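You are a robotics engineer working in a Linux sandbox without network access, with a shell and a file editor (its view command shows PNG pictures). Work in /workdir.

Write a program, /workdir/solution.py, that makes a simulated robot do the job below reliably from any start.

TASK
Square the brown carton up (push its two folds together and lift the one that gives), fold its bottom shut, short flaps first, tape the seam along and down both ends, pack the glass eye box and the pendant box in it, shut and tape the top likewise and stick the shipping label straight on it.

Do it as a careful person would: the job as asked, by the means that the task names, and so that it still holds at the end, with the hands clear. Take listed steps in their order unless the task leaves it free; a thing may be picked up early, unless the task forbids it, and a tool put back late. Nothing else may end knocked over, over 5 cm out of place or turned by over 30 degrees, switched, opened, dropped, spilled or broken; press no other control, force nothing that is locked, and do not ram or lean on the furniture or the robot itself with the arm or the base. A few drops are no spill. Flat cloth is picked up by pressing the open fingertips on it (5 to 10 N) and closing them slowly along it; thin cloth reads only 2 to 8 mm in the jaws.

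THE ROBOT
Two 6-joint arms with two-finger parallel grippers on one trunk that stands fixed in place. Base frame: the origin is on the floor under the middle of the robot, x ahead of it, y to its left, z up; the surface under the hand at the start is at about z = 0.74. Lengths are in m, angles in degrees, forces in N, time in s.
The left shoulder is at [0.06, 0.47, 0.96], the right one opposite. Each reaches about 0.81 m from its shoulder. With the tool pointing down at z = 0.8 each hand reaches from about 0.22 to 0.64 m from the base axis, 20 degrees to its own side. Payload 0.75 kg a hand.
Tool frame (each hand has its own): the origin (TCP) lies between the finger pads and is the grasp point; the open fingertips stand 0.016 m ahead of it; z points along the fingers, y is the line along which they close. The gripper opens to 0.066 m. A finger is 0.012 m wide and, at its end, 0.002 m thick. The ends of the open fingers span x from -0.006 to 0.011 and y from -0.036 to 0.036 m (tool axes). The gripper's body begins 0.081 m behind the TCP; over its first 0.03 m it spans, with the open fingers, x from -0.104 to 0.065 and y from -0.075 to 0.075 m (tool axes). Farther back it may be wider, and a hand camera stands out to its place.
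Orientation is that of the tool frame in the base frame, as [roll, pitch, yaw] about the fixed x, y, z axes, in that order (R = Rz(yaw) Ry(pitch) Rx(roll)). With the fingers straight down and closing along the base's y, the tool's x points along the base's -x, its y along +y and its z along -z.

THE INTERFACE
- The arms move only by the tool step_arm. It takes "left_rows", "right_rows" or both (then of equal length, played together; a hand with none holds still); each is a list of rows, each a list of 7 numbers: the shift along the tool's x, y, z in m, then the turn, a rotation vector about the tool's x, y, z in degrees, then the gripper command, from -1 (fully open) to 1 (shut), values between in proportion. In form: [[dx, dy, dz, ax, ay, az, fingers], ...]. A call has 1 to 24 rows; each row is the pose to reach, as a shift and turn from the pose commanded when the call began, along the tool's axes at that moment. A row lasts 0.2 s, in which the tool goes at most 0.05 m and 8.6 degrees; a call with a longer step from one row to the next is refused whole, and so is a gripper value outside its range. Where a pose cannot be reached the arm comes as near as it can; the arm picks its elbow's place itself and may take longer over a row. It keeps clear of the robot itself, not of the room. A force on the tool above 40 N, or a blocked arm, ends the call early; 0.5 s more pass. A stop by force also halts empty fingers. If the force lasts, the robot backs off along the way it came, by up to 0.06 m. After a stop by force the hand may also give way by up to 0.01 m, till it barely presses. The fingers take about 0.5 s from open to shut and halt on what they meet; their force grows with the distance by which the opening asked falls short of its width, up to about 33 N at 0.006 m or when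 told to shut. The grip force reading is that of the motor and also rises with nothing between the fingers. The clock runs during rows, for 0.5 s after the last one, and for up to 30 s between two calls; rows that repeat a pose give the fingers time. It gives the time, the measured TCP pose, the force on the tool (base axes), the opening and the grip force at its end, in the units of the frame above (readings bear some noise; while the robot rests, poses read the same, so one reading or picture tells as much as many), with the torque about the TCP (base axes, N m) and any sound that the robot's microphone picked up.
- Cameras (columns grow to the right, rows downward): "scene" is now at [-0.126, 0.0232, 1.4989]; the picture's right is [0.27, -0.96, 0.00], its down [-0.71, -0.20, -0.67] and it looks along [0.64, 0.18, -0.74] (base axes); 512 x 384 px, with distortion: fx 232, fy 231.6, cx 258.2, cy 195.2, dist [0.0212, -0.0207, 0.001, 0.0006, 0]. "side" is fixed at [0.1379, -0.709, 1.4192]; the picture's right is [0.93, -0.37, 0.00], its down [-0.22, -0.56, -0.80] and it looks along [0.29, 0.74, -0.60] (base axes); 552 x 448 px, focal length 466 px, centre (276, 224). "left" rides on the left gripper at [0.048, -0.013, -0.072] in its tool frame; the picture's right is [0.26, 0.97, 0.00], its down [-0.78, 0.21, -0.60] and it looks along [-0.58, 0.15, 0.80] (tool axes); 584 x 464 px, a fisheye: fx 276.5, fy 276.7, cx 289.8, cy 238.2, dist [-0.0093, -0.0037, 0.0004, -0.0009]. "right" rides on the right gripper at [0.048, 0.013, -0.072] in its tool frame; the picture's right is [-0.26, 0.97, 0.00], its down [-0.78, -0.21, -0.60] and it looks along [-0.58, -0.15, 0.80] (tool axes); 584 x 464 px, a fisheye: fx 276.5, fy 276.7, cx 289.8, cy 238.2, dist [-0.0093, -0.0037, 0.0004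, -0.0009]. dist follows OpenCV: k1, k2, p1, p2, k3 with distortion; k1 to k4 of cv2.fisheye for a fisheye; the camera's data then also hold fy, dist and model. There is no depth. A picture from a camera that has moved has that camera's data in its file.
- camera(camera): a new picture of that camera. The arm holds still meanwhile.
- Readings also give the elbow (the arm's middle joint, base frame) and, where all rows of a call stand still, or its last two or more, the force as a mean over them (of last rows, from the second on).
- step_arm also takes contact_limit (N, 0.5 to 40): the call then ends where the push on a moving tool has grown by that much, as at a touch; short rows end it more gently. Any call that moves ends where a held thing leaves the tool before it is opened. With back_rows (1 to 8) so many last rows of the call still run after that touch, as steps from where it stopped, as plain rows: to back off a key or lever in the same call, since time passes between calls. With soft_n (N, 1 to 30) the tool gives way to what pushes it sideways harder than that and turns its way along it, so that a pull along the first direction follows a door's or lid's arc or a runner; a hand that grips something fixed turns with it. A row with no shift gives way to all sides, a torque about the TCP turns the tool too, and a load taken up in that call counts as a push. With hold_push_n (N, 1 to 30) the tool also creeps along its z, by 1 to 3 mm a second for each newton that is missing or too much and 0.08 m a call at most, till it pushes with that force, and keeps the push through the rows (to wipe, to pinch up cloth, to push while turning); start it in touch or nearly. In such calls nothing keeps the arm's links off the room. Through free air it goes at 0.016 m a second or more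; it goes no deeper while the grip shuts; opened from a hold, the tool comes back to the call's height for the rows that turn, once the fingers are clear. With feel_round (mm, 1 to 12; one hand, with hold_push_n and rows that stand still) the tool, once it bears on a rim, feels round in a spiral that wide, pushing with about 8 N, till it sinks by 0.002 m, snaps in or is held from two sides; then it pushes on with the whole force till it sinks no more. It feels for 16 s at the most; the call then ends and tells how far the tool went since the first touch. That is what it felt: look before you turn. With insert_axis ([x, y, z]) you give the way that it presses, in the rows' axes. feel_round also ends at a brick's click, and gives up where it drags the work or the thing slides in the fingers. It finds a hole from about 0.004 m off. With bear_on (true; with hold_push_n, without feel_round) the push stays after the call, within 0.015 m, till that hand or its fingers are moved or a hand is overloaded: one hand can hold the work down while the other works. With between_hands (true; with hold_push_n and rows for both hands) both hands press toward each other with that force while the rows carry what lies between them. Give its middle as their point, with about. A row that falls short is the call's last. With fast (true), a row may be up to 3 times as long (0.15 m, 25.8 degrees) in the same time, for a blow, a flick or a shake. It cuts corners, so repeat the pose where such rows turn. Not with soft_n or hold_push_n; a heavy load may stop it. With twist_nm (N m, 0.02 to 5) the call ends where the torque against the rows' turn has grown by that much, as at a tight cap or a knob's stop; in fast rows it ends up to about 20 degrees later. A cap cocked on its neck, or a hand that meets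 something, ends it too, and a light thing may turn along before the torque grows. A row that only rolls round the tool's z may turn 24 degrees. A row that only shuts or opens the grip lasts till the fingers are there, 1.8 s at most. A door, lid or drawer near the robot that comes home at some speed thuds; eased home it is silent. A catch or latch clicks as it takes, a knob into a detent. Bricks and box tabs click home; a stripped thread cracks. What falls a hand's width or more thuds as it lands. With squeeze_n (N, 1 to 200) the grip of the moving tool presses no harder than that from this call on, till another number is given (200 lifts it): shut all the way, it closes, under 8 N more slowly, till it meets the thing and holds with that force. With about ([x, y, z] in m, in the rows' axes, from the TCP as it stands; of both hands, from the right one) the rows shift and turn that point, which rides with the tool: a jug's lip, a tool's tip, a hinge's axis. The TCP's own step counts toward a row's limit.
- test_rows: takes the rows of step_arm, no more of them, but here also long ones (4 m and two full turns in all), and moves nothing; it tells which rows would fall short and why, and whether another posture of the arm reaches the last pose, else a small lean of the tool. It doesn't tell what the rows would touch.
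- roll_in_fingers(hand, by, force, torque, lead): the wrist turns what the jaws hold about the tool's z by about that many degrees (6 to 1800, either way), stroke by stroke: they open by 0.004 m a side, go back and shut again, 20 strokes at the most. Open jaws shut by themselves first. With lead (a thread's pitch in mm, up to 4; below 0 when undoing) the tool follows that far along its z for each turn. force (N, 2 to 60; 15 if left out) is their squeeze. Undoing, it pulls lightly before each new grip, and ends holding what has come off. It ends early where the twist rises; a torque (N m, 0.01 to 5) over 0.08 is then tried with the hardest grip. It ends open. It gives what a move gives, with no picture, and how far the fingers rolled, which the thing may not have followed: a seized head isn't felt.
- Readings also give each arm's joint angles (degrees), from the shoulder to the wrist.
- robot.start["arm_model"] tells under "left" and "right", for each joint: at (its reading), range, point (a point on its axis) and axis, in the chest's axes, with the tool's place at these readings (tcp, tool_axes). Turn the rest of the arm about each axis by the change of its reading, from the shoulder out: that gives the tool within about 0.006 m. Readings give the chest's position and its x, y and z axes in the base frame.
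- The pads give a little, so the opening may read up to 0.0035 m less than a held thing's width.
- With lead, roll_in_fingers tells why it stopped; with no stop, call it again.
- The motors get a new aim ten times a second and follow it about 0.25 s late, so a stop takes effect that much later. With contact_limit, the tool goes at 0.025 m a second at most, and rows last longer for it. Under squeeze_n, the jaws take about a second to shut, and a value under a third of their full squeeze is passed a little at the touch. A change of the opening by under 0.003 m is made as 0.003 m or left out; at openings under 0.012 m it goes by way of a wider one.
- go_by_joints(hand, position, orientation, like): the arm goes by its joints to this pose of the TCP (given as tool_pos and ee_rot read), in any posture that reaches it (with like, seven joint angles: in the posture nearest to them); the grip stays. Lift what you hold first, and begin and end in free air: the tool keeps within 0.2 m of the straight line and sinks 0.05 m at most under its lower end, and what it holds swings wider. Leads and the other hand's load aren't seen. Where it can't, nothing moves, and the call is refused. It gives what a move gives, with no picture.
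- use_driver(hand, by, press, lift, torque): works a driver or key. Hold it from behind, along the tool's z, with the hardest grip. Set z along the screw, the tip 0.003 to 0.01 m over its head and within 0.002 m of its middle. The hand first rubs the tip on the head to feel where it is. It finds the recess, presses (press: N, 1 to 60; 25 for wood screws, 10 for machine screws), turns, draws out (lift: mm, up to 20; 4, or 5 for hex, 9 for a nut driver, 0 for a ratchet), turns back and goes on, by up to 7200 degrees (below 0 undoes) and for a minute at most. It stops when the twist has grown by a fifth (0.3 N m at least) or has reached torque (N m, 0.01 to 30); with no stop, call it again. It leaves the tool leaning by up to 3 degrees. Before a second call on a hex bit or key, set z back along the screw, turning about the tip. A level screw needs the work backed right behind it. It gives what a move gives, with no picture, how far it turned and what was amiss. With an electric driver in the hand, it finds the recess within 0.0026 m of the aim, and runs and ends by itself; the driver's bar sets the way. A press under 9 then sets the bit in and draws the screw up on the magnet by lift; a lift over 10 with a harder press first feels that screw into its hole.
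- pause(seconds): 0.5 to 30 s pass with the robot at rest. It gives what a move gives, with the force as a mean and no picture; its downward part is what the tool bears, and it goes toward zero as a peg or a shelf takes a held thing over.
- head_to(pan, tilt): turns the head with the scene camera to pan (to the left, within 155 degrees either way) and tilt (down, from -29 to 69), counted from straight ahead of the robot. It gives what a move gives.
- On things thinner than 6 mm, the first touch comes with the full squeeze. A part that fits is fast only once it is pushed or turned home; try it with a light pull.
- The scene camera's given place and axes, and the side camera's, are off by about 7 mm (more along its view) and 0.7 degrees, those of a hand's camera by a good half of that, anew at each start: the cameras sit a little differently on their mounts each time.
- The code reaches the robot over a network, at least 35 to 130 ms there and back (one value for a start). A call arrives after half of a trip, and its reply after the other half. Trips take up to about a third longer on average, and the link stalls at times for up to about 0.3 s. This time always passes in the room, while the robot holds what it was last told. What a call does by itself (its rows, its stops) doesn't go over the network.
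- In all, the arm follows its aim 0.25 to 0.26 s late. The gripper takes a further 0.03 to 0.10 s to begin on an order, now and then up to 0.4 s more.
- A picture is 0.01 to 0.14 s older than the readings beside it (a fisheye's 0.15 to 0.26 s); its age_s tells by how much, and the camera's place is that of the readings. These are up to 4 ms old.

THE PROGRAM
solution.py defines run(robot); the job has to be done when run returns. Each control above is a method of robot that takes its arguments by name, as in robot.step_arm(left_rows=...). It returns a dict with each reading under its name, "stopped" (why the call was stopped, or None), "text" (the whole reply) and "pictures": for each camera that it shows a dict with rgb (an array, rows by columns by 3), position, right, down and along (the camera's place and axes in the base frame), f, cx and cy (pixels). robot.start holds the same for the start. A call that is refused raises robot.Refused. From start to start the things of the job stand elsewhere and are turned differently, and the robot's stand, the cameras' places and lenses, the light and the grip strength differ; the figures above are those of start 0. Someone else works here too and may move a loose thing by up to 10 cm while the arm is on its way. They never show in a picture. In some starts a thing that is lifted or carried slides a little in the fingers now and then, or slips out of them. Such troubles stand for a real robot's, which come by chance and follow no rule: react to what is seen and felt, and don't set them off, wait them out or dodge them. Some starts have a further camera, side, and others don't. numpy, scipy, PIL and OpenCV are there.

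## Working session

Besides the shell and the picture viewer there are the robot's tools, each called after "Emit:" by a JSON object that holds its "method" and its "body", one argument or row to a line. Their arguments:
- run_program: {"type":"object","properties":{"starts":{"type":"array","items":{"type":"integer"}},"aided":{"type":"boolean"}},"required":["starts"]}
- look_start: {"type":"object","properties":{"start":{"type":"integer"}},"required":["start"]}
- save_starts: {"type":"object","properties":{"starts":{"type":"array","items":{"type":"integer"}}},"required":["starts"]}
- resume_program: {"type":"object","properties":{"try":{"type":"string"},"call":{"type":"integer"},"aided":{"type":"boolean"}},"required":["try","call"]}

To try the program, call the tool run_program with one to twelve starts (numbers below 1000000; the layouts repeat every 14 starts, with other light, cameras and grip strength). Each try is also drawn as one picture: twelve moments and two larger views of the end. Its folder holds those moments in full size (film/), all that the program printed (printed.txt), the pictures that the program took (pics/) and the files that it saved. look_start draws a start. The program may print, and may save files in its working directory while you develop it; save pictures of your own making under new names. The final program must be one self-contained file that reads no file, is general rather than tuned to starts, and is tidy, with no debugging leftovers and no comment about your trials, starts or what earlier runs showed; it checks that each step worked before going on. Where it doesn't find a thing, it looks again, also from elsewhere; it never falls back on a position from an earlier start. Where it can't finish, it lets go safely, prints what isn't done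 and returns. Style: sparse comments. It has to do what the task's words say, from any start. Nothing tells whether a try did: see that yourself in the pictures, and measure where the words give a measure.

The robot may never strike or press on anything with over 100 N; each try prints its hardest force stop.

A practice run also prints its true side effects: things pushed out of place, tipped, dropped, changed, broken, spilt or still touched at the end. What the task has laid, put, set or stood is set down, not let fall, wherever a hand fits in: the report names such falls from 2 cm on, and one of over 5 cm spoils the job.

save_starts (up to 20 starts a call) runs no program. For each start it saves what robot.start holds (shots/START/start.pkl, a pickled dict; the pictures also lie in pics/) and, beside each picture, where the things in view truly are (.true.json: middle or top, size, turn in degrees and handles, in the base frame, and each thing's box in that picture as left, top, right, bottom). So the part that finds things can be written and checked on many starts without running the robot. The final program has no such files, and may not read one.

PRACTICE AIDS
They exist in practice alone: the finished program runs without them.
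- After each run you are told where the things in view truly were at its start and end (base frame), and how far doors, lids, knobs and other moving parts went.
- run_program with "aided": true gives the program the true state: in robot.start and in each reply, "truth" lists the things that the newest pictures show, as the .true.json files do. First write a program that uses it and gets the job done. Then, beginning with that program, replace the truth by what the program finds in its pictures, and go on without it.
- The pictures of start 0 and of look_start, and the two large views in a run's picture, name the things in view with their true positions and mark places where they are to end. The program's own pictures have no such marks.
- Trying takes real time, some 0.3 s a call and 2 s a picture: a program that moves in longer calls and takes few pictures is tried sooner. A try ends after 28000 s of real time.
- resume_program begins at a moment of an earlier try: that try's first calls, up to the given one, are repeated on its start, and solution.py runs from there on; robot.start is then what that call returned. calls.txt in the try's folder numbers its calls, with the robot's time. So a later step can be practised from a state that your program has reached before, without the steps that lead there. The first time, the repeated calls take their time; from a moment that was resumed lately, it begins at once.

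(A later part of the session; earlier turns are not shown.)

Emit:
{"method": "resume_program", "body": {
  "try": "109_start37",
  "call": 190,
  "aided": true
}}

```text
start 37: the program ran to its end; ended at 411 s after 26 calls; force stops 0; side effects: carton back bottom is still touched; carton front bottom is still touched; picture: runs/110_start37/film.png
truly, at the start (base frame, m): brown carton middle [0.362, -0.028, 0.742], turned -90.0 degrees; glass eye box middle [0.26, 0.268, 0.765], turned 105.0 degrees; brown carton inside top [0.325, -0.028, 0.836], turned -90.0 degrees; pendant box middle [0.298, 0.153, 0.76], turned 164.0 degrees; shipping label middle [0.46, 0.18, 0.815], turned -90.0 degrees; brown carton left wall middle [0.362, -0.015, 0.749], turned to 2.0 degrees (shut 90.0, open 0.0); brown carton left bottom flap middle [0.276, -0.015, 0.749], turned to 0.0 degrees (shut 90.0, open 0.0); brown carton front bottom flap middle [0.272, -0.028, 0.742], turned to 0.0 degrees (shut 90.0, open 0.0); brown carton left top flap middle [0.448, -0.015, 0.749], turned to 0.0 degrees (shut 90.0, open 0.0); brown carton front top flap middle [0.452, -0.028, 0.742], turned to 0.0 degrees (shut 90.0, open 0.0); brown carton back wall middle [0.362, -0.212, 0.752], turned to 178.0 degrees (shut 90.0, open 0.0); brown carton back bottom flap middle [0.272, -0.212, 0.752], turned to 0.0 degrees (shut 90.0, open 0.0); brown carton right wall middle [0.362, -0.225, 0.745], turned to 2.0 degrees (shut 90.0, open 0.0); brown carton back top flap middle [0.452, -0.212, 0.752], turned to 0.0 degrees (shut 90.0, open 0.0); brown carton right bottom flap middle [0.276, -0.225, 0.745], turned to -0.0 degrees (shut 90.0, open 0.0); brown carton right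 top flap middle [0.448, -0.225, 0.745], turned to -0.0 degrees (shut 90.0, open 0.0)
truly, at the end (base frame, m): brown carton middle [0.314, -0.142, 0.876], turned -45.0 degrees; glass eye box middle [0.26, 0.268, 0.765], turned 105.0 degrees; brown carton inside top [0.38, -0.075, 0.914], turned -45.0 degrees; pendant box middle [0.299, 0.154, 0.76], turned 166.0 degrees; shipping label middle [0.46, 0.18, 0.815], turned -90.0 degrees; brown carton left bottom flap middle [0.339, -0.036, 0.916], turned to 89.7 degrees (shut 90.0, open 0.0); brown carton left wall middle [0.307, -0.002, 0.876], turned to 87.9 degrees (shut 90.0, open 0.0); brown carton front bottom flap middle [0.347, -0.109, 0.922], turned to 87.2 degrees (shut 90.0, open 0.0); brown carton back bottom flap middle [0.418, -0.046, 0.921], turned to 88.3 degrees (shut 90.0, open 0.0); brown carton right bottom flap middle [0.426, -0.118, 0.916], turned to 89.7 degrees (shut 90.0, open 0.0); brown carton back wall middle [0.451, -0.013, 0.876], turned to 92.1 degrees (shut 90.0, open 0.0); brown carton left top flap middle [0.307, -0.002, 0.79], turned to 0.0 degrees (shut 90.0, open 0.0); brown carton right wall middle [0.459, -0.153, 0.876], turned to 87.9 degrees (shut 90.0, open 0.0); brown carton front top flap middle [0.316, -0.14, 0.786], turned to 3.4 degrees (shut 90.0, open 0.0); brown carton back top flap middle [0.453, -0.011, 0.786], turned to -2.3 degrees (shut 90.0, open 0.0); brown carton right top flap middle [0.458, -0.152, 0.79], turned to 0.3 degrees (shut 90.0, open 0.0)
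truly, parts that move: brown carton left wall turns from 90 (shut) to 0 (open) degrees: 2 at the start, 2 to 135 on the way, 87.9 at the end; brown carton left bottom flap turns from 90 (shut) to 0 (open) degrees: 0 at the start, -40.6 to 92.9 on the way, 89.7 at the end; brown carton front bottom flap turns from 90 (shut) to 0 (open) degrees: 0 at the start, -1 to 90.3 on the way, 87.2 at the end; brown carton left top flap turns from 90 (shut) to 0 (open) degrees: 0 at the start, 0 to 0 on the way, 0 at the end; brown carton front top flap turns from 90 (shut) to 0 (open) degrees: 0 at the start, -3.3 to 4.1 on the way, 3.4 at the end; brown carton back wall turns from 90 (shut) to 0 (open) degrees: 178 at the start, 45 to 178 on the way, 92.1 at the end; brown carton back bottom flap turns from 90 (shut) to 0 (open) degrees: 0 at the start, -3.2 to 90.3 on the way, 88.3 at the end; brown carton right wall turns from 90 (shut) to 0 (open) degrees: 2 at the start, 2 to 135 on the way, 87.9 at the end
```

```bash
cd /workdir; N=45 W=125 ./lg "HAND|RETRY|ERROR|thud|prior" | sed -E 's/SEE ([0-9]+) (REJECTED )?s q1.00(.....).*true/SEE \1 \2\3/'
```

```text
/workdir/runs/110_start37/
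  HAND 201 lifted  28,-1,-28 -45,15,30
202 392s r(446,-355,1104) e0,0,0 r0 F1,0,0 w0.0 # thud stopped in row 22 (right hand): the held thing left the tool; the comm
RETRY stopped in row 22 (right hand): the held thing left the tool; the commanded pose is now the measured one travel:1030 tr
ERROR Trouble('the tape gun is not to be seen') extra:2018 disarm:1511 look_all_over:936 find:922
```

```bash
cd /workdir; wc -l src/*.py; ls runs | tail -20; cat src/mk.py | head -60
```

```text
   158 src/a_geo.py
   224 src/b_rig.py
   202 src/c_things.py
   284 src/d_eyes.py
    63 src/dry.py
   966 src/e_job.py
    12 src/mk.py
     4 src/sub.py
    35 src/x1.py
    15 src/x2.py
    10 src/xh.py
   157 src/z_dev.py
  2130 total
099_start6
099_start7
100_start26
101_start26
102_start26
103_start26
104_start26
105_start26
106_start26
107_start26
108_start10
109_start17
109_start30
109_start32
109_start35
109_start37
109_start38
109_start39
109_start40
110_start37
#!/usr/bin/env python3
# mk.py key=value ... : dev build into solution.py (start=, state=run/afterN.pkl, first=, last=, extra=file, truth=0, dry=0,1,..)
import sys,os,glob
cfg={}
for a in sys.argv[1:]:
    k,v=a.split('='); cfg[k]=int(v) if v.lstrip('-').isdigit() else v
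src=''.join(open(f).read() for f in sorted(glob.glob('/workdir/src/[a-g]_*.py')))
src+=f'\nCFG={cfg!r}\n'+open('/workdir/src/z_dev.py').read()
if 'extra' in cfg: src+=open('/workdir/src/xh.py').read()+open('/workdir/src/'+cfg['extra']).read()
open(cfg.get('out','/workdir/solution.py'),'w').write(src)
if 'dry' in cfg:
    for s in (range(14) if cfg['dry']=='all' else str(cfg['dry']).split(',')): os.system(f"python3 /workdir/src/dry.py {s} {cfg.get('out','/workdir/solution.py')}")
```

```bash
cd /workdir; grep -n "def " src/e_job.py | cut -c1-140
```

```text
20:def both(poses):
26:    def __init__(self, robot):
34:    def persist(self, action, recover, tries=4):
48:    def find(self, name, guesses, **search):
56:    def look(self, **flaps):
60:    def check_folded(self, **flaps):
67:    def look_all_over(self, name):
71:    def hover(self, poses, by_way_of=None):
84:    def close_in(self, name, hand, reach, near):
101:    def survey(self):
128:    def room(self, hand, poses, skip=None):
137:    def detour(self, hand, target):
157:    def travel(self, pace=1.0, **targets):
166:    def bend_wrist(self, hand, up):
172:    def park(self, *hands):
177:    def withdraw(self, *hands):
189:    def square_up(self):
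193:        def squared(angle):
199:        def place(hand, u, z, force, angle):
204:        def left(u, z, force=0.0, tilt=12, angle=0):
208:        def right(u, z, force=0.0, angle=0):
214:        def fold(angle):
217:        def opened(angle):
222:        def span():
261:    def near_flaps(self, carton, grip, bend=0, back=0.0):
264:    def take_near_flaps(self, *hands):
267:        def poses(carton, back=0.0):
274:    def set_creases(self):
286:        def folded(shear):
297:    def stand_up(self, spot, az):
317:    def erect(self):
319:        def attempt():
326:        def recover():
334:    def flip(self):
338:        def hands(carton, gap):
360:    def turn_over(self):
364:        def attempt():
375:        def recover():
388:    def fold_short_flaps(self):
391:        def hands(carton, left, right, grip, back=0.0):
394:        def around(carton, back=0.0):
397:        def take():
413:        def on_right(angle):
417:        def on_left(angle):
444:    def crease(self, hand, name, pinch, angle):
448:        def take():
460:    def fold_long_flaps(self):
464:        def near(angle):
472:        def far_pinch(angle, grip, back=0.0):
480:        def far(angle):
499:    def holder(self, height, tilt=5):
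503:    def seat(self):
514:    def drag(self, spot, az, force):
532:    def to_tape_spot(self):
546:    def slide_to(self, spot, az):
550:        def hands(carton, toward, gap, lift=0.0, squeeze=0.0):
557:        def plan(carton):
563:        def stroke():
577:        def recover():
589:    def half_turn(self):
596:    def gun_grasp(self, gun, lift=0.0, grip=None):
604:    def take_gun(self):
620:    def check_gun(self):
623:    def put_gun_back(self):
634:    def disarm(self):
645:    def roller(self, u, w, dip):
651:    def roll(self, *corners, step=0.008):
661:    def roller_reached(self):
665:    def weigh_gun(self):
672:    def bring_gun(self):
689:    def dab(self, w, wall):
696:    def lay_tape(self, twist):
722:    def check_tape(self):
731:        def redness(u, w, asides):
739:    def tape_half(self):
742:        def attempt():
749:        def recover():
761:    def pick_box(self, name):
765:        def grasp(way, lift=0.0):
771:        def merit(way):
778:        def reach():
797:    def put_box_back(self):
808:    def check_box(self, name):
812:    def put_box_in(self, name, slot, lean):
816:        def inside(lift, ahead):
835:    def over_carton(self):
838:    def is_packed(self, name):
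847:    def pack(self, name, slot, lean):
848:        def attempt():
855:        def recover():
869:    def take_label(self):
873:        def pinch(back, lift, grip=jaws(0.022)):
877:        def attempt():
895:        def look_for_it():
903:    def holding_label(self, height, grip=SHUT, back=0.0):
908:    def stick_label(self):
912:        def pressing(u, height, aside=0.0):
935:    def check_label(self):
947:    def let_go(self):
952:    def steps(self):
953:        def shut_and_tape(end):
```

```bash
cd /workdir; sed -n 1,188p src/e_job.py
```

```text
# ---------------------------------------------------------------- the job

PARK = {h: (np.array([0.30, 0.33 * s, 1.05]), tool(-35 * s, 10), OPEN) for h, s in SIDE.items()}
FOLD_SPOT, FOLD_AZ = (0.39, -0.08), -88
TAPE_SPOT, TAPE_AZ = (0.375, -0.075), -43.5
FLIP_SPOT = (0.395, -0.095)
PACK_SPOT = (0.37, -0.06)
VIEWPOINTS = [(39, 43, 50, 8, 68, -143), (81, 45, 58, -62, 76, -112), (68, 12, 115, -91, 32, -67), (66, 32, 68, 0, 80, 36),
              (37, 16, 109, 81, 45, 39), (29, 38, 72, 61, 81, 42), (70, 35, 65, -4, 61, 101), (36, 47, 45, 35, 66, 148)]
GAZES = (0, 48), (0, 48), (-25, 48), (25, 48), (0, 62)
AJAR = jaws(0.052)
WALL_DIP, TOP_DIP = 38, 75
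DABS = -0.04, -0.036, -0.032, -0.028, -0.024, -0.008, 0.003
LABEL_ASIDE = 0.045
PACK_TILT, BOX_BITE, BOX_SQUEEZE = 26, 0.006, 11
ON_WALL, ON_TOP = HALF_LONG + CARD / 2 + ROLLER, CARD / 2 + ROLLER


def both(poses):
    """Turns a list of poses for both hands into a list for each hand."""
    return {hand: [pose[hand] for pose in poses] for hand in SIDE}


class Job:
    def __init__(self, robot):
        self.rig = Rig(robot)
        self.eyes = Eyes(self.rig)
        self.carton, self.things = None, {}
        self.ground, self.push = dict.fromkeys(SIDE, 0.0), 22
        self.armed, self.gun_home, self.gun_squeeze = False, None, 18
        self.box_taken_at = None

    def persist(self, action, recover, tries=4):
        """Does something; after trouble it clears up and does it again."""
        for attempt in range(tries):
            try:
                if attempt:
                    recover()
                return action()
            except Trouble as trouble:
                if attempt == tries - 1:
                    raise
                print(f'{trouble}; trying again')

    # ------------------------------------------------------------ looking

    def find(self, name, guesses, **search):
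        for gaze in GAZES:
            self.rig.turn_head(*gaze)
            thing = self.eyes.find(guesses, **search)
            if thing is not None:
                return thing
        raise Trouble(f'the {name} is not to be seen')

    def look(self, **flaps):
        self.carton = self.find('carton', [self.carton.with_flaps(**flaps)])
        return self.carton

    def check_folded(self, **flaps):
        folded = self.carton.with_flaps(**flaps)
        self.carton = self.find('carton', [folded, *(folded.with_flaps(**{name: 25}) for name in flaps)])
        if min(self.carton.flaps[name] for name in flaps) < 60:
            raise Trouble('a flap has sprung up')
        return self.carton

    def look_all_over(self, name):
        self.things[name] = self.find(name, self.things[name].tumbled(), reach=0.3, turns=range(-90, 90, 9))
        return self.things[name]

    def hover(self, poses, by_way_of=None):
        """Goes to poses(carton), and follows the carton if it is moved meanwhile."""
        for _ in range(3):
            before = self.carton
            if by_way_of:
                self.travel(**by_way_of(before))
                self.rig.line(**poses(before))
            else:
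                self.travel(**poses(before))
            if not has_moved(before, self.look()):
                return self.carton
        raise Trouble('the carton does not stay put')

    def close_in(self, name, hand, reach, near):
        """Nears a thing in two stages and looks with that hand's camera after each; begins again if it is moved."""
        for _ in range(4):
            before = self.things[name]
            reach()
            seen = self.eyes.find([before], hand, least=0.15)
            if seen and not has_moved(before, seen):
                self.things[name] = before = seen
                near()
                seen = self.eyes.find([before], hand, least=0)
                if seen and not has_moved(before, seen):
                    return
            self.rig.shift(hand, 0.06 * Z)
            self.park(hand)
            self.look_all_over(name)
        raise Trouble(f'the {name} does not stay put')

    def survey(self):
        """Finds the flat carton, calibrates the arms and the scene camera on it, and finds the other things."""
        rig, eyes = self.rig, self.eyes
        rig.travel(**PARK)
        flat = Carton(np.array([0.41, 0, TABLE + HALF_WIDE + CARD / 2]), -90, 90).with_shear(FLAT)
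        self.carton = flat = self.find('carton', [flat], reach=0.25, turns=range(-48, 49, 6))
        views = [eyes.view()]
        for hand, arm in rig.arms.items():
            swing = -SIDE[hand] * heading(flat.centre - shoulder(hand)) - 55
            for q in VIEWPOINTS:
                rig.travel(**{hand: arm.pose(q + swing * np.eye(6)[0])})
                rig.pause(0.5)
                views.append(eyes.view(hand))
            rig.travel(**{hand: PARK[hand]})
            if has_moved(flat, self.look(), 0.006):
                raise Trouble('the carton was moved')
        cals, self.carton = calibrate(views, flat)
        eyes.head = cals['scene']
        for hand, arm in rig.arms.items():
            arm.recalibrate(cals[hand])
        self.things = {'tape gun': Gun(np.array([0.5, -0.36, GUN_HEIGHT]), np.eye(3)), 'label': Feeder(np.array([0.5, 0.2]), 0, LABEL),
                       **{name: Block(np.array([0.42, 0.2]), 0, *BOXES[name]) for name in BOXES}}
        for name, guess in self.things.items():
            self.things[name] = self.find(name, [guess], reach=0.25, turns=range(-90, 90, 9))

    # ------------------------------------------------------------ keeping clear

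    def room(self, hand, poses, skip=None):
        """The gap between the hand, with the gun if it has it, and the things at each of these poses."""
        armed = self.armed and hand == 'right'
        load = surface(hanging_gun(np.zeros(3), np.eye(3))) if armed else np.empty((0, 3))
        points = np.array([np.vstack([hand_points(p, R, grip), p + load @ R.T]) for p, R, grip in poses])
        things = [thing for name, thing in self.things.items() if name not in (skip, self.armed and 'tape gun')]
        panels = [PLATFORM, *(panel for thing in (self.carton, *things) for panel in thing.panels())]
        return np.min([box_distance(points, *panel).min(1) for panel in panels], 0)

    def detour(self, hand, target):
        """Where a long move has to start and end in order to pass over the things."""
        arm = self.rig.arms[hand]
        ends = arm.complete(), arm.complete(*target)
        wanted = np.minimum(self.room(hand, ends), 0.03) - 0.005
        best = -np.inf, ends
        for lifts in sorted(product((0, 0.06, 0.12, 0.2), repeat=2), key=sum):
            vias = [arm.complete(p + lift * Z, R, grip) for (p, R, grip), lift in zip(ends, lifts)]
            start, end = (arm.joints(p, R) for p, R, _ in vias)
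            if min(joint_margin(start), joint_margin(end)) < (4 if any(lifts) else 0):
                continue
            way = [(mix(p, via[0], t), via[1], grip) for (p, _, grip), via in zip(ends, vias) for t in (0.3, 0.6, 1)]
            way += [(*arm.pose(mix(start, end, t)), ends[1][2]) for t in np.linspace(0, 1, 16)]
            needed = [min(0.025, *(gap + 0.2 * np.linalg.norm(p - end[0]) for gap, end in zip(wanted, ends))) for p, _, _ in way]
            best = max(best, ((self.room(hand, way) - needed).min(), vias), key=lambda option: option[0])
            if best[0] >= 0:
                break
        self.note('detour', hand[0], int(1000 * best[0]), *[int(100.1 * (v[0][2] - e[0][2])) for v, e in zip(best[1], ends)])
        return best[1]

    def travel(self, pace=1.0, **targets):
        rig = self.rig
        vias = {hand: self.detour(hand, target) for hand, target in targets.items()}
        if rising := {h: first for h, (first, _) in vias.items() if first[0][2] > rig.arms[h].p[2]}:
            rig.line(0.032 * pace, **rising)
        rig.travel(pace, **{h: last for h, (_, last) in vias.items()})
        if sinking := {h: target for h, target in targets.items() if target[0][2] < rig.arms[h].p[2]}:
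            rig.line(0.032 * pace, **sinking)

    def bend_wrist(self, hand, up):
        arm = self.rig.arms[hand]
        if arm.wrist_up != up:
            self.travel(**{hand: arm.pose(np.array([25, -15, 115, 0, 16 if up else -16, 0.0]))})
            self.rig.cross_wrist(hand)

    def park(self, *hands):
        for hand in hands:
            self.bend_wrist(hand, up=False)
        self.travel(**{hand: PARK[hand] for hand in hands})

    def withdraw(self, *hands):
        """Lets go, backs away and parks."""
        rig = self.rig
        for hand in hands:
            arm = rig.arms[hand]
            rig.move(hand, (None, None, min(arm.grip, AJAR) if arm.width > 0.0008 else None), hold=3, squeeze_n=200)
        with suppress(Trouble):
            rig.line(0.012, **{hand: (rig.arms[hand].p - 0.05 * rig.arms[hand].R[:, 2] + 0.01 * Z,) for hand in hands})
        self.park(*hands)

    # ------------------------------------------------------------ squaring up and turning over
```

```bash
cd /workdir; sed -n 496,966p src/e_job.py
```

```text
    # ------------------------------------------------------------ turning the shut carton

    def holder(self, height, tilt=5):
        """The open left hand astride the seam."""
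        return by_tip(self.carton.at(-0.074, 0, height), self.carton.R @ tool(40, tilt), OPEN)

    def seat(self):
        rig = self.rig
        if np.linalg.norm(rig.left.p - self.holder(0)[0]) > 0.08:
            self.hover(lambda _: dict(left=self.holder(0.03)))
        else:
            rig.move('left', (rig.left.true_pose()[0] + 0.018 * Z,))
            rig.resync('left')
            self.look()
        rig.move('left', self.holder(0.018))
        rig.press('left', self.holder(-0.004), 0.011)

    def drag(self, spot, az, force):
        """Takes the carton along between both hands."""
        rig, carton = self.rig, self.carton
        goal = carton.placed(spot, az)
        count = 1 + int(max(abs(az - carton.az) / 3.5, np.linalg.norm(goal.centre - carton.centre) / 0.008))
        way = []
        for t in [*np.arange(1, count + 1) / count, 1, 1]:
            Q, poses = rot(Z, t * (az - carton.az)), {}
            for hand, arm in rig.arms.items():
                offset = Q @ (arm.p - carton.centre)
                p = mix(carton.centre, goal.centre, t) + offset
                motion = goal.centre - carton.centre + np.radians(az - carton.az) * np.cross(Z, offset)
                poses[hand] = p + arm.give(p, min(1, t * count / 3) * force * unit(motion)), Q @ arm.R
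            way.append(poses)
        rig.play(both(way))
        self.carton = goal
        return self.look()

    def to_tape_spot(self):
        rig = self.rig
        rig.shift('right', self.carton.R @ [0.02, 0, 0.05])
        self.travel(right=self.carton.on_wall(90, -0.06, 0.025, 0.07))
        rig.move('right', self.carton.on_wall(90, -0.06, 0.02))
        rig.move('right', self.carton.on_wall(90, -0.06, 0), step=0.01)
        for _ in range(3):
            if self.drag(TAPE_SPOT, TAPE_AZ, 4).az > TAPE_AZ - 2.5:
                break
            rig.line(left=(rig.left.true_pose()[0] - 0.011 * Z,), right=self.carton.on_wall(90, -0.06, 0))
        rig.line(left=(rig.left.true_pose()[0] - 0.011 * Z,), right=self.carton.on_wall(90, -0.06, 0.02))
        rig.shift('right', 0.07 * Z)
        self.look()

    def slide_to(self, spot, az):
        """Turns the taped carton in strokes, its corners between the open hands."""
        rig = self.rig

        def hands(carton, toward, gap, lift=0.0, squeeze=0.0):
            poses = {}
            for hand, side in (('left', toward), ('right', toward + 180)):
                p, R, grip = carton.on_corner(side, gap, lift)
                poses[hand] = p + rig.arms[hand].give(p, squeeze * carton.R @ rot(Z, side) @ X), R, grip
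            return poses

        def plan(carton):
            """Which corners to take, and how far to turn them."""
            todo = az - carton.az
            facing = wrap(carton.az + 45, 90, -79 - 4 * np.sign(todo))
            return facing - carton.az, np.clip(facing + todo, -128, -30) - facing

        def stroke():
            toward, angle = plan(self.carton)
            self.travel(**hands(replace(self.carton, az=-135), 45, 0.04, 0.07))
            carton = self.hover(lambda carton: hands(carton, toward, 0.025, 0.06))
            rig.line(**hands(carton, toward, 0.02))
            rig.line(step=0.008, **hands(carton, toward, 0, squeeze=5))
            todo = az - carton.az
            way = [carton, *carton.way_to(spot, carton.az + (angle if abs(todo - angle) > 6 else todo + 1.5 * np.sign(todo)))]
            rig.play(both([hands(now, toward, 0, squeeze=5) for now in way + way[-1:]]))
            rig.line(step=0.012, **hands(way[-1], toward, 0.02))
            rig.line(**hands(way[-1], toward, 0.025, 0.06))
            self.carton = way[-1]
            self.look()

        def recover():
            self.withdraw(*SIDE)
            self.carton = self.find('carton', [self.carton.moved((0, 0), by) for by in (0, -60, 60)], reach=0.2)

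        for _ in range(7):
            if abs(az - self.carton.az) < 4 and np.linalg.norm(self.carton.centre[:2] - spot) < 0.012:
                break
            self.persist(stroke, recover)
        else:
            raise Trouble('the carton does not turn')
        self.carton.az = wrap(self.carton.az, 180, -70)

    def half_turn(self):
        self.slide_to(TAPE_SPOT, TAPE_AZ - 180)
        self.park('right')
        self.seat()

    # ------------------------------------------------------------ taping

    def gun_grasp(self, gun, lift=0.0, grip=None):
        p = gun.at(*GUN_GRIP)
        tilts = [t for t in range(26, -1, -2) if all(
            (q := self.rig.right.joints(p + z * Z, tool(gun.yaw, t))) is not None and q[4] > 12 for z in (0, 0.1))]
        if not tilts:
            raise Trouble('the tape gun is out of reach')
        return p + lift * Z, tool(gun.yaw, tilts[0]), grip

    def take_gun(self):
        """Grips lightly at first, so that the gun swings in the jaws till it rests on the hand."""
        rig = self.rig
        self.close_in('tape gun', 'right', lambda: self.travel(right=self.gun_grasp(self.things['tape gun'], 0.14, AJAR)),
                      lambda: rig.settle('right', self.gun_grasp(self.things['tape gun'], 0.07)))
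        gun = self.things['tape gun']
        rig.settle('right', self.gun_grasp(gun, 0.04))
        rig.settle('right', self.gun_grasp(gun), step=0.01)
        rig.move('right', (None, None, SHUT), hold=7, squeeze_n=self.gun_squeeze)
        self.check_gun()
        self.armed, self.gun_home = True, self.gun_home or gun
        rig.shift('right', 0.04 * Z, step=0.008)
        rig.shift('right', [-0.015, 0, 0.12], step=0.02)
        rig.shift('right', [-0.015, 0, 0.12], step=0.025, squeeze_n=200)
        self.check_gun()

    def check_gun(self):
        self.rig.check_hold('tape gun', 0.012, 0.035, 'right')

    def put_gun_back(self):
        rig, gun = self.rig, self.gun_home
        self.travel(pace=0.5, right=self.gun_grasp(gun, 0.28))
        rig.move('right', self.gun_grasp(gun, 0.07))
        self.check_gun()
        rig.move('right', self.gun_grasp(gun), step=0.01)
        self.check_gun()
        rig.grip(hold=2, right=AJAR)
        self.armed, self.gun_home, self.things['tape gun'] = False, None, gun
        rig.shift('right', 0.14 * Z)

    def disarm(self):
        """Puts the gun back if the hand still has it, or else finds where it lies."""
        rig = self.rig
        if self.armed and 0.012 < rig.right.width < 0.035:
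            rig.shift('right', [0, -0.03, 0.08], step=0.012, squeeze_n=200)
            self.put_gun_back()
        else:
            self.armed = False
            self.withdraw('right')
            self.look_all_over('tape gun')

    def roller(self, u, w, dip):
        """The right hand's pose with the roller's axle at (u, w) over the seam and the gun dipping by `dip`."""
        R = self.carton.R @ rot(Y, 180 - dip) @ rot(X, 90) @ GUN_IN_HAND.T
        sag = mix(self.sag[WALL_DIP], self.sag[TOP_DIP], (dip - WALL_DIP) / (TOP_DIP - WALL_DIP))
        return self.carton.at(u, 0, w) - R @ self.nose - sag, R, SHUT

    def roll(self, *corners, step=0.008):
        way = []
        for a, b in zip((self.corner, *corners), corners):
            count = 1 + int(max(np.hypot(a[0] - b[0], a[1] - b[1]) / step, abs(a[2] - b[2]) / 2.5))
            way += [self.roller(*mix(a, b, i / count)) for i in range(1, count + 1)]
        self.corner = corners[-1]
        self.rig.play({'right': way})
        self.check_gun()
        return self.rig.heard

    def roller_reached(self):
        p, R = self.rig.right.true_pose()
        return (p + R @ self.nose - self.carton.centre) @ self.carton.R[:, 0]

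    def weigh_gun(self):
        """Notes how far the roller hangs off its aim."""
        arm = self.rig.right
        p, R = arm.true_pose()
        self.sag[self.corner[2]] = p - arm.p + (R - arm.R) @ self.nose
        self.roll(self.corner)

    def bring_gun(self):
        rig = self.rig
        self.nose, self.sag = ROLLER_IN_HAND, dict.fromkeys((WALL_DIP, TOP_DIP), -0.012 * Z)
        self.corner = (0.12, 0.08, TOP_DIP)
        self.travel(pace=0.5, right=self.roller(*self.corner))
        self.roll((0.09, 0.05, TOP_DIP))
        if has_moved(self.carton, self.look()):
            raise Trouble('the carton was moved')
        p, R = rig.right.true_pose()
        gun = self.eyes.held_gun(hanging_gun(p, R))
        if gun is None:
            self.gun_squeeze *= 0.8
            raise Trouble('the tape gun hangs askew')
        self.nose = R.T @ (gun.at(*GUN_ROLLER) - p)
        self.weigh_gun()
        self.roll((ON_WALL + 0.028, 0.035, 55), (ON_WALL + 0.02, -0.03, WALL_DIP), step=0.014)

    def dab(self, w, wall):
        """Taps the roller on the end wall, since rolling up it would twist the gun out of the jaws."""
        self.roll((wall + 0.014, self.corner[1], WALL_DIP), (wall + 0.014, w, WALL_DIP), step=0.014)
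        heard = self.roll((wall - 0.017, w, WALL_DIP), step=0.02)
        self.peek('press')
        return heard

    def lay_tape(self, twist):
        """Lays a strip from halfway down the right end wall to past the middle of the seam; it rips as it is laid."""
        rig, (lowest, *heights) = self.rig, DABS
        self.roll((ON_WALL + 0.012, lowest - 0.006, WALL_DIP), (ON_WALL + 0.005, lowest, WALL_DIP), step=0.012)
        self.weigh_gun()
        heard, wall = self.dab(lowest, ON_WALL - 0.009), self.roller_reached()
        if 'rip' not in heard + ''.join(self.dab(w, wall) for w in heights):
            raise Trouble('the tape did not take on the end wall')
        self.sag[TOP_DIP] = self.sag[TOP_DIP] + twist * self.carton.R[:, 1]
        clear, landing, above = wall + 0.013, self.roller_reached() - 0.02, ON_TOP + 0.012
        heard = self.roll((clear, self.corner[1], WALL_DIP), (clear, above, 50), (landing, above, 70))
        self.peek('hop')
        heard += self.roll((landing, ON_TOP - 0.013, TOP_DIP))
        self.peek('down')
        heard += self.roll((0.025, ON_TOP - 0.013, TOP_DIP))
        self.peek('top')
        if self.roller_reached() > 0.042 or 'rip' not in heard:
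            raise Trouble('the tape did not come over the rim')
        rig.shift('left', self.carton.R @ [-0.01, 0, 0.03])
        rig.shift('left', self.carton.R @ [-0.12, 0, 0.06])
        heard += self.roll((-0.03, ON_TOP - 0.013, TOP_DIP))
        cut = self.roll((-0.03, ON_TOP + 0.01, TOP_DIP), (0.01, 0.05, TOP_DIP), (0.10, 0.06, TOP_DIP), step=0.012)
        if 'snap' in heard or 'snap' not in cut:
            raise Trouble('the tape did not tear off where it should')
        self.roll((0.14, 0.10, 68), step=0.014)

    def check_tape(self):
        """Looks for the strip on the seam and on the end wall; it is redder than the card beside it."""
        carton = self.look()
        self.travel(right=(carton.at(0.15, 0, 0.05), carton.R @ tool(180, 22), OPEN))
        self.rig.pause(0.5)
        view = self.eyes.view('right')
        self.note('TAPEVIEW', self.rig.robot.n)
        if view is None: return

        def redness(u, w, asides):
            rgb = view.read(view.pixels([carton.at(u + by, v, w + by) for v in asides for by in (-0.002, 0, 0.002)]))
            return np.median(rgb[:, 0] / (rgb[:, 1] + 0.01))

        places = [(u, CARD / 2) for u in (0.01, 0.05, 0.09)] + [(HALF_LONG + CARD / 2, w) for w in (-0.012, -0.025, -0.045)]
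        gains = [redness(*place, (-0.009, -0.006, 0.006, 0.009)) / redness(*place, (-0.055, -0.045, 0.045, 0.055)) for place in places]
        self.note('GAINS', *np.round(gains, 2))

    def tape_half(self):
        twists = cycle((0.008, 0.015, 0.001))  # how far the taps may turn the roller off the seam

        def attempt():
            self.take_gun()
            self.bring_gun()
            self.lay_tape(next(twists))
            self.persist(self.put_gun_back, lambda: (self.disarm(), self.take_gun()), 5)
            self.check_tape()

        def recover():
            self.disarm()
            self.look()
            if has_moved(self.carton, self.carton.placed(TAPE_SPOT, TAPE_AZ)) or abs(self.carton.az - TAPE_AZ) > 6:
                self.seat()
                self.to_tape_spot()
            self.seat()

        self.persist(attempt, recover, 6)

    # ------------------------------------------------------------ packing

    def pick_box(self, name):
        """Takes a box across its width, leaning the hand away from whatever stands close by."""
        rig = self.rig

        def grasp(way, lift=0.0):
            box, (flip, lean, tilt, along) = self.things[name], way
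            Q = rot(Z, box.yaw + flip) @ rot(X, lean)
            p = box.at(0, 0, box.size[2] - BOX_BITE) + along * Q[:, 0] + 0.004 * sin(lean) * Q[:, 1]
            return p + lift * Z + min(lift, 0.03) * (Q[:, 2] - Z), Q @ tool(0, tilt), OPEN

        def merit(way):
            poses = [grasp(way, z) for z in (0, 0.02, 0.04, 0.07, 0.11, 0.16, 0.22)]
            if min(joint_margin(rig.left.joints(*rig.left.complete(*pose)[:2])) for pose in poses) < 5:
                return -1
            room = min(self.room('left', poses, name).min(), 0.014)
            return room - 0.0003 * abs(way[1]) - 0.0003 * abs(way[2] - PACK_TILT) - 0.1 * abs(way[3] - 0.008)

        def reach():
            nonlocal way
            way = max(product((0, 180), (-14, -7, 0, 7, 14), (18, PACK_TILT, 34), (-0.008, 0.008)), key=merit)
            self.note(way, merit(way))
            self.travel(left=grasp(way, 0.22))
            rig.move('left', grasp(way, 0.07))

        way = None
        self.close_in(name, 'left', reach, lambda: rig.settle('left', grasp(way, 0.04)))
        rig.settle('left', grasp(way, 0.03))
        rig.settle('left', grasp(way), step=0.008)
        rig.move('left', (None, None, SHUT), hold=7, squeeze_n=BOX_SQUEEZE)
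        self.check_box(name)
        self.box_taken_at = rig.left.p, rig.left.R
        rig.shift('left', 0.03 * Z, step=0.008)
        rig.shift('left', 0.19 * Z, step=0.025)
        self.check_box(name)
        return way[3]

    def put_box_back(self):
        rig = self.rig
        if self.box_taken_at and rig.left.width > 0.04:
            p, R = self.box_taken_at
            rig.shift('left', max(0, p[2] + 0.22 - rig.left.p[2]) * Z, step=0.015)
            rig.travel(left=(p + 0.22 * Z, R))
            rig.move('left', (p + 0.002 * Z,), step=0.012)
            rig.grip(left=OPEN)
            rig.shift('left', 0.06 * Z, step=0.015)
        self.box_taken_at = None

    def check_box(self, name):
        width = self.things[name].size[1]
        self.rig.check_hold(name, width - 0.01, width + 0.006, 'left')

    def put_box_in(self, name, slot, lean):
        rig, along = self.rig, self.pick_box(name)
        height, ahead = self.things[name].size[2] - BOX_BITE, min(0.015, along + 0.017)

        def inside(lift, ahead):
            R = self.carton.R @ rot(Y, -lean) @ tool(90, PACK_TILT)
            return self.carton.at(slot, ahead, height + lift - WALL + 0.027 * sin(lean)), R

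        carton = self.look()
        rig.travel(left=(carton.at(-0.04, along, 0.17), carton.R @ tool(90, PACK_TILT)))
        self.hover(lambda _: dict(left=inside(0.2, along)))
        rig.settle('left', inside(0.2, along))
        self.check_box(name)
        rig.move('left', inside(0.15, along), step=0.012)
        rig.move('left', inside(0.13, ahead), step=0.012)
        rig.move('left', inside(0.02, ahead), step=0.012)
        rig.move('left', inside(0.002, ahead), step=0.005)
        rig.grip(left=OPEN)
        self.box_taken_at = None
        rig.move('left', inside(0.14, ahead), step=0.015)
        rig.move('left', self.over_carton(), squeeze_n=200)
        self.snap()

    def over_carton(self):
        return self.carton.at(-0.06, 0, 0.16), self.carton.R @ tool(90, PACK_TILT), OPEN

    def is_packed(self, name):
        self.rig.pause(0.5)
        view, box = self.eyes.view('left'), self.things[name]
        if view is None: return self.rig.left.grip == OPEN
        level = [self.carton.at(u, v, 0.045 - WALL) for u in np.arange(-0.1, 0.1, 0.004) for v in np.arange(-0.088, 0.088, 0.004)]
        seen = has_colour(view.read(view.pixels(level)), box.colour).sum() * 0.004 ** 2 / (box.size[0] * box.size[1])
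        self.note('PACKED', self.rig.robot.n, round(seen, 2))
        return seen > 0.15

    def pack(self, name, slot, lean):
        def attempt():
            if name in self.things:
                self.put_box_in(name, slot, lean)
                if not self.is_packed(name):
                    raise Trouble(f'the {name} is not in the carton')
                del self.things[name]

        def recover():
            self.put_box_back()
            self.withdraw('left')
            self.hover(lambda _: dict(left=self.over_carton()))
            if self.is_packed(name):
                del self.things[name]
            else:
                self.park('left')
                self.look_all_over(name)

        self.persist(attempt, recover, 5)

    # ------------------------------------------------------------ labelling

    def take_label(self):
        """Pinches the end of the label that sticks out of the feeder and peels it off."""
        rig = self.rig

        def pinch(back, lift, grip=jaws(0.022)):
            feeder = self.things['label']
            return feeder.at(-LABEL[0] / 2 - back, 0, LABEL[2] + lift), tool(feeder.yaw, 73, -90), grip

        def attempt():
            self.bend_wrist('left', up=True)
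            self.travel(left=pinch(0.04, 0.12))
            rig.settle('left', pinch(0.035, 0.007))
            rig.settle('left', pinch(0.001, 0.004), step=0.006)
            rig.grip(hold=4, left=SHUT)
            rig.move('left', pinch(0.006, 0.02, SHUT), step=0.005)
            rig.move('left', pinch(0.04, 0.05, SHUT), step=0.008)
            rig.move('left', pinch(0.07, 0.15, SHUT), step=0.012)
            rig.travel(left=self.holding_label(0.13))
            view = self.eyes.view()
            if view is None: return
            spots = [self.things['label'].at(x, y, LABEL[2]) for x, y in product(np.linspace(-0.02, 0.04, 9), np.linspace(-0.035, 0.035, 9))]
            white = has_colour(view.read(view.pixels(spots)), 'white').mean()
            self.note('FEEDER', self.rig.robot.n, round(white, 2))
            if white > 0.3:
                raise Trouble('the label is still on the feeder')

        def look_for_it():
            self.park(*SIDE)
            self.look()
            self.things['label'] = self.find('label', [self.things['label']])

        look_for_it()
        self.persist(attempt, look_for_it)

    def holding_label(self, height, grip=SHUT, back=0.0):
        u = LABEL[0] / 2 - np.sqrt(LABEL[0] ** 2 - min(height, 0.06) ** 2) - back
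        tilt = 62 if grip != SHUT else np.interp(height, (0.008, 0.04), (62, 73))
        return self.carton.at(u, LABEL_ASIDE, height + 0.002), self.carton.R @ tool(0, tilt, -90), grip

    def stick_label(self):
        """Lays the label along the far flap, free end first, and presses it down all over."""
        rig, carton, holding = self.rig, self.look(), self.holding_label

        def pressing(u, height, aside=0.0):
            return by_tip(carton.at(u, LABEL_ASIDE + aside, height), carton.R @ tool(90, 10), jaws(0.022))

        rig.settle('left', holding(0.07))
        rig.play({'left': [holding(height) for height in np.linspace(0.07, 0.01, 15)]})
        rig.travel(right=pressing(0.032, 0.06))
        rig.move('right', pressing(0.032, 0.015))
        rig.press('right', pressing(0.032, -0.003), 0.007)
        ajar = jaws(0.014)
        rig.grip(left=ajar)
        rig.move('left', holding(0.014, ajar, 0.02), step=0.004)
        rig.move('left', holding(0.03, ajar, 0.05), step=0.008)
        rig.move('left', holding(0.16, ajar, 0.07))
        self.park('left')
        depth = (rig.right.p - pressing(0, 0)[0])[2]
        spots = [(0.034 * u, 0.028 * v) for u, v in ((1, 0), (0, 0), (-1, 0), (-1, 1), (0, 1), (1, 1), (1, 0), (1, -1), (0, -1), (-1, -1))]
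        rig.play({'right': [pressing(u, height, aside) for u, aside in spots
                            for height in (0.012, 0.012, 0.002, depth, depth, depth, 0.002, 0.012)]})
        rig.shift('right', 0.1 * Z)
        self.park('right')
        self.snap()
        self.check_label()

    def check_label(self):
        carton, view = self.look(), self.eyes.view()
        if view is None: return
        grid = np.array(list(product(np.arange(-0.09, 0.09, 0.002), np.arange(-0.03, 0.08, 0.002))))
        white = grid[has_colour(view.read(view.pixels([carton.at(u, v, CARD / 2) for u, v in grid])), 'white')]
        if len(white) < 600:
            raise Trouble('the label is not on the carton')
        _, size, angle = cv2.minAreaRect(np.float32(1000 * white))
        self.note('LABEL', len(white), _, size, angle)
        if abs(wrap(angle, 90)) > 12:
            raise Trouble('the label lies askew')

    def let_go(self):
        for release in (self.put_box_back, self.disarm if self.armed else self.put_box_back, lambda: self.withdraw(*SIDE)):
            with suppress(Trouble):
                release()

    def steps(self):
        def shut_and_tape(end):
            return [(f'folding the {end} shut', self.fold_short_flaps),
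                    (f'folding the {end} shut', self.fold_long_flaps),
                    *((f'taping the {end}', step) for step in (self.to_tape_spot, self.tape_half, self.half_turn, self.tape_half))]

        return [('squaring the carton up', lambda: self.persist(self.survey, lambda: None)),
                ('squaring the carton up', self.erect),
                *shut_and_tape('bottom'),
                ('packing the boxes', self.turn_over),
                ('packing the boxes', lambda: self.pack('glass eye box', 0.04, 16)),
                ('packing the boxes', lambda: self.pack('pendant box', -0.03, 0)),
                *shut_and_tape('top'),
                ('sticking the label on', self.take_label),
                ('sticking the label on', self.stick_label)]
```

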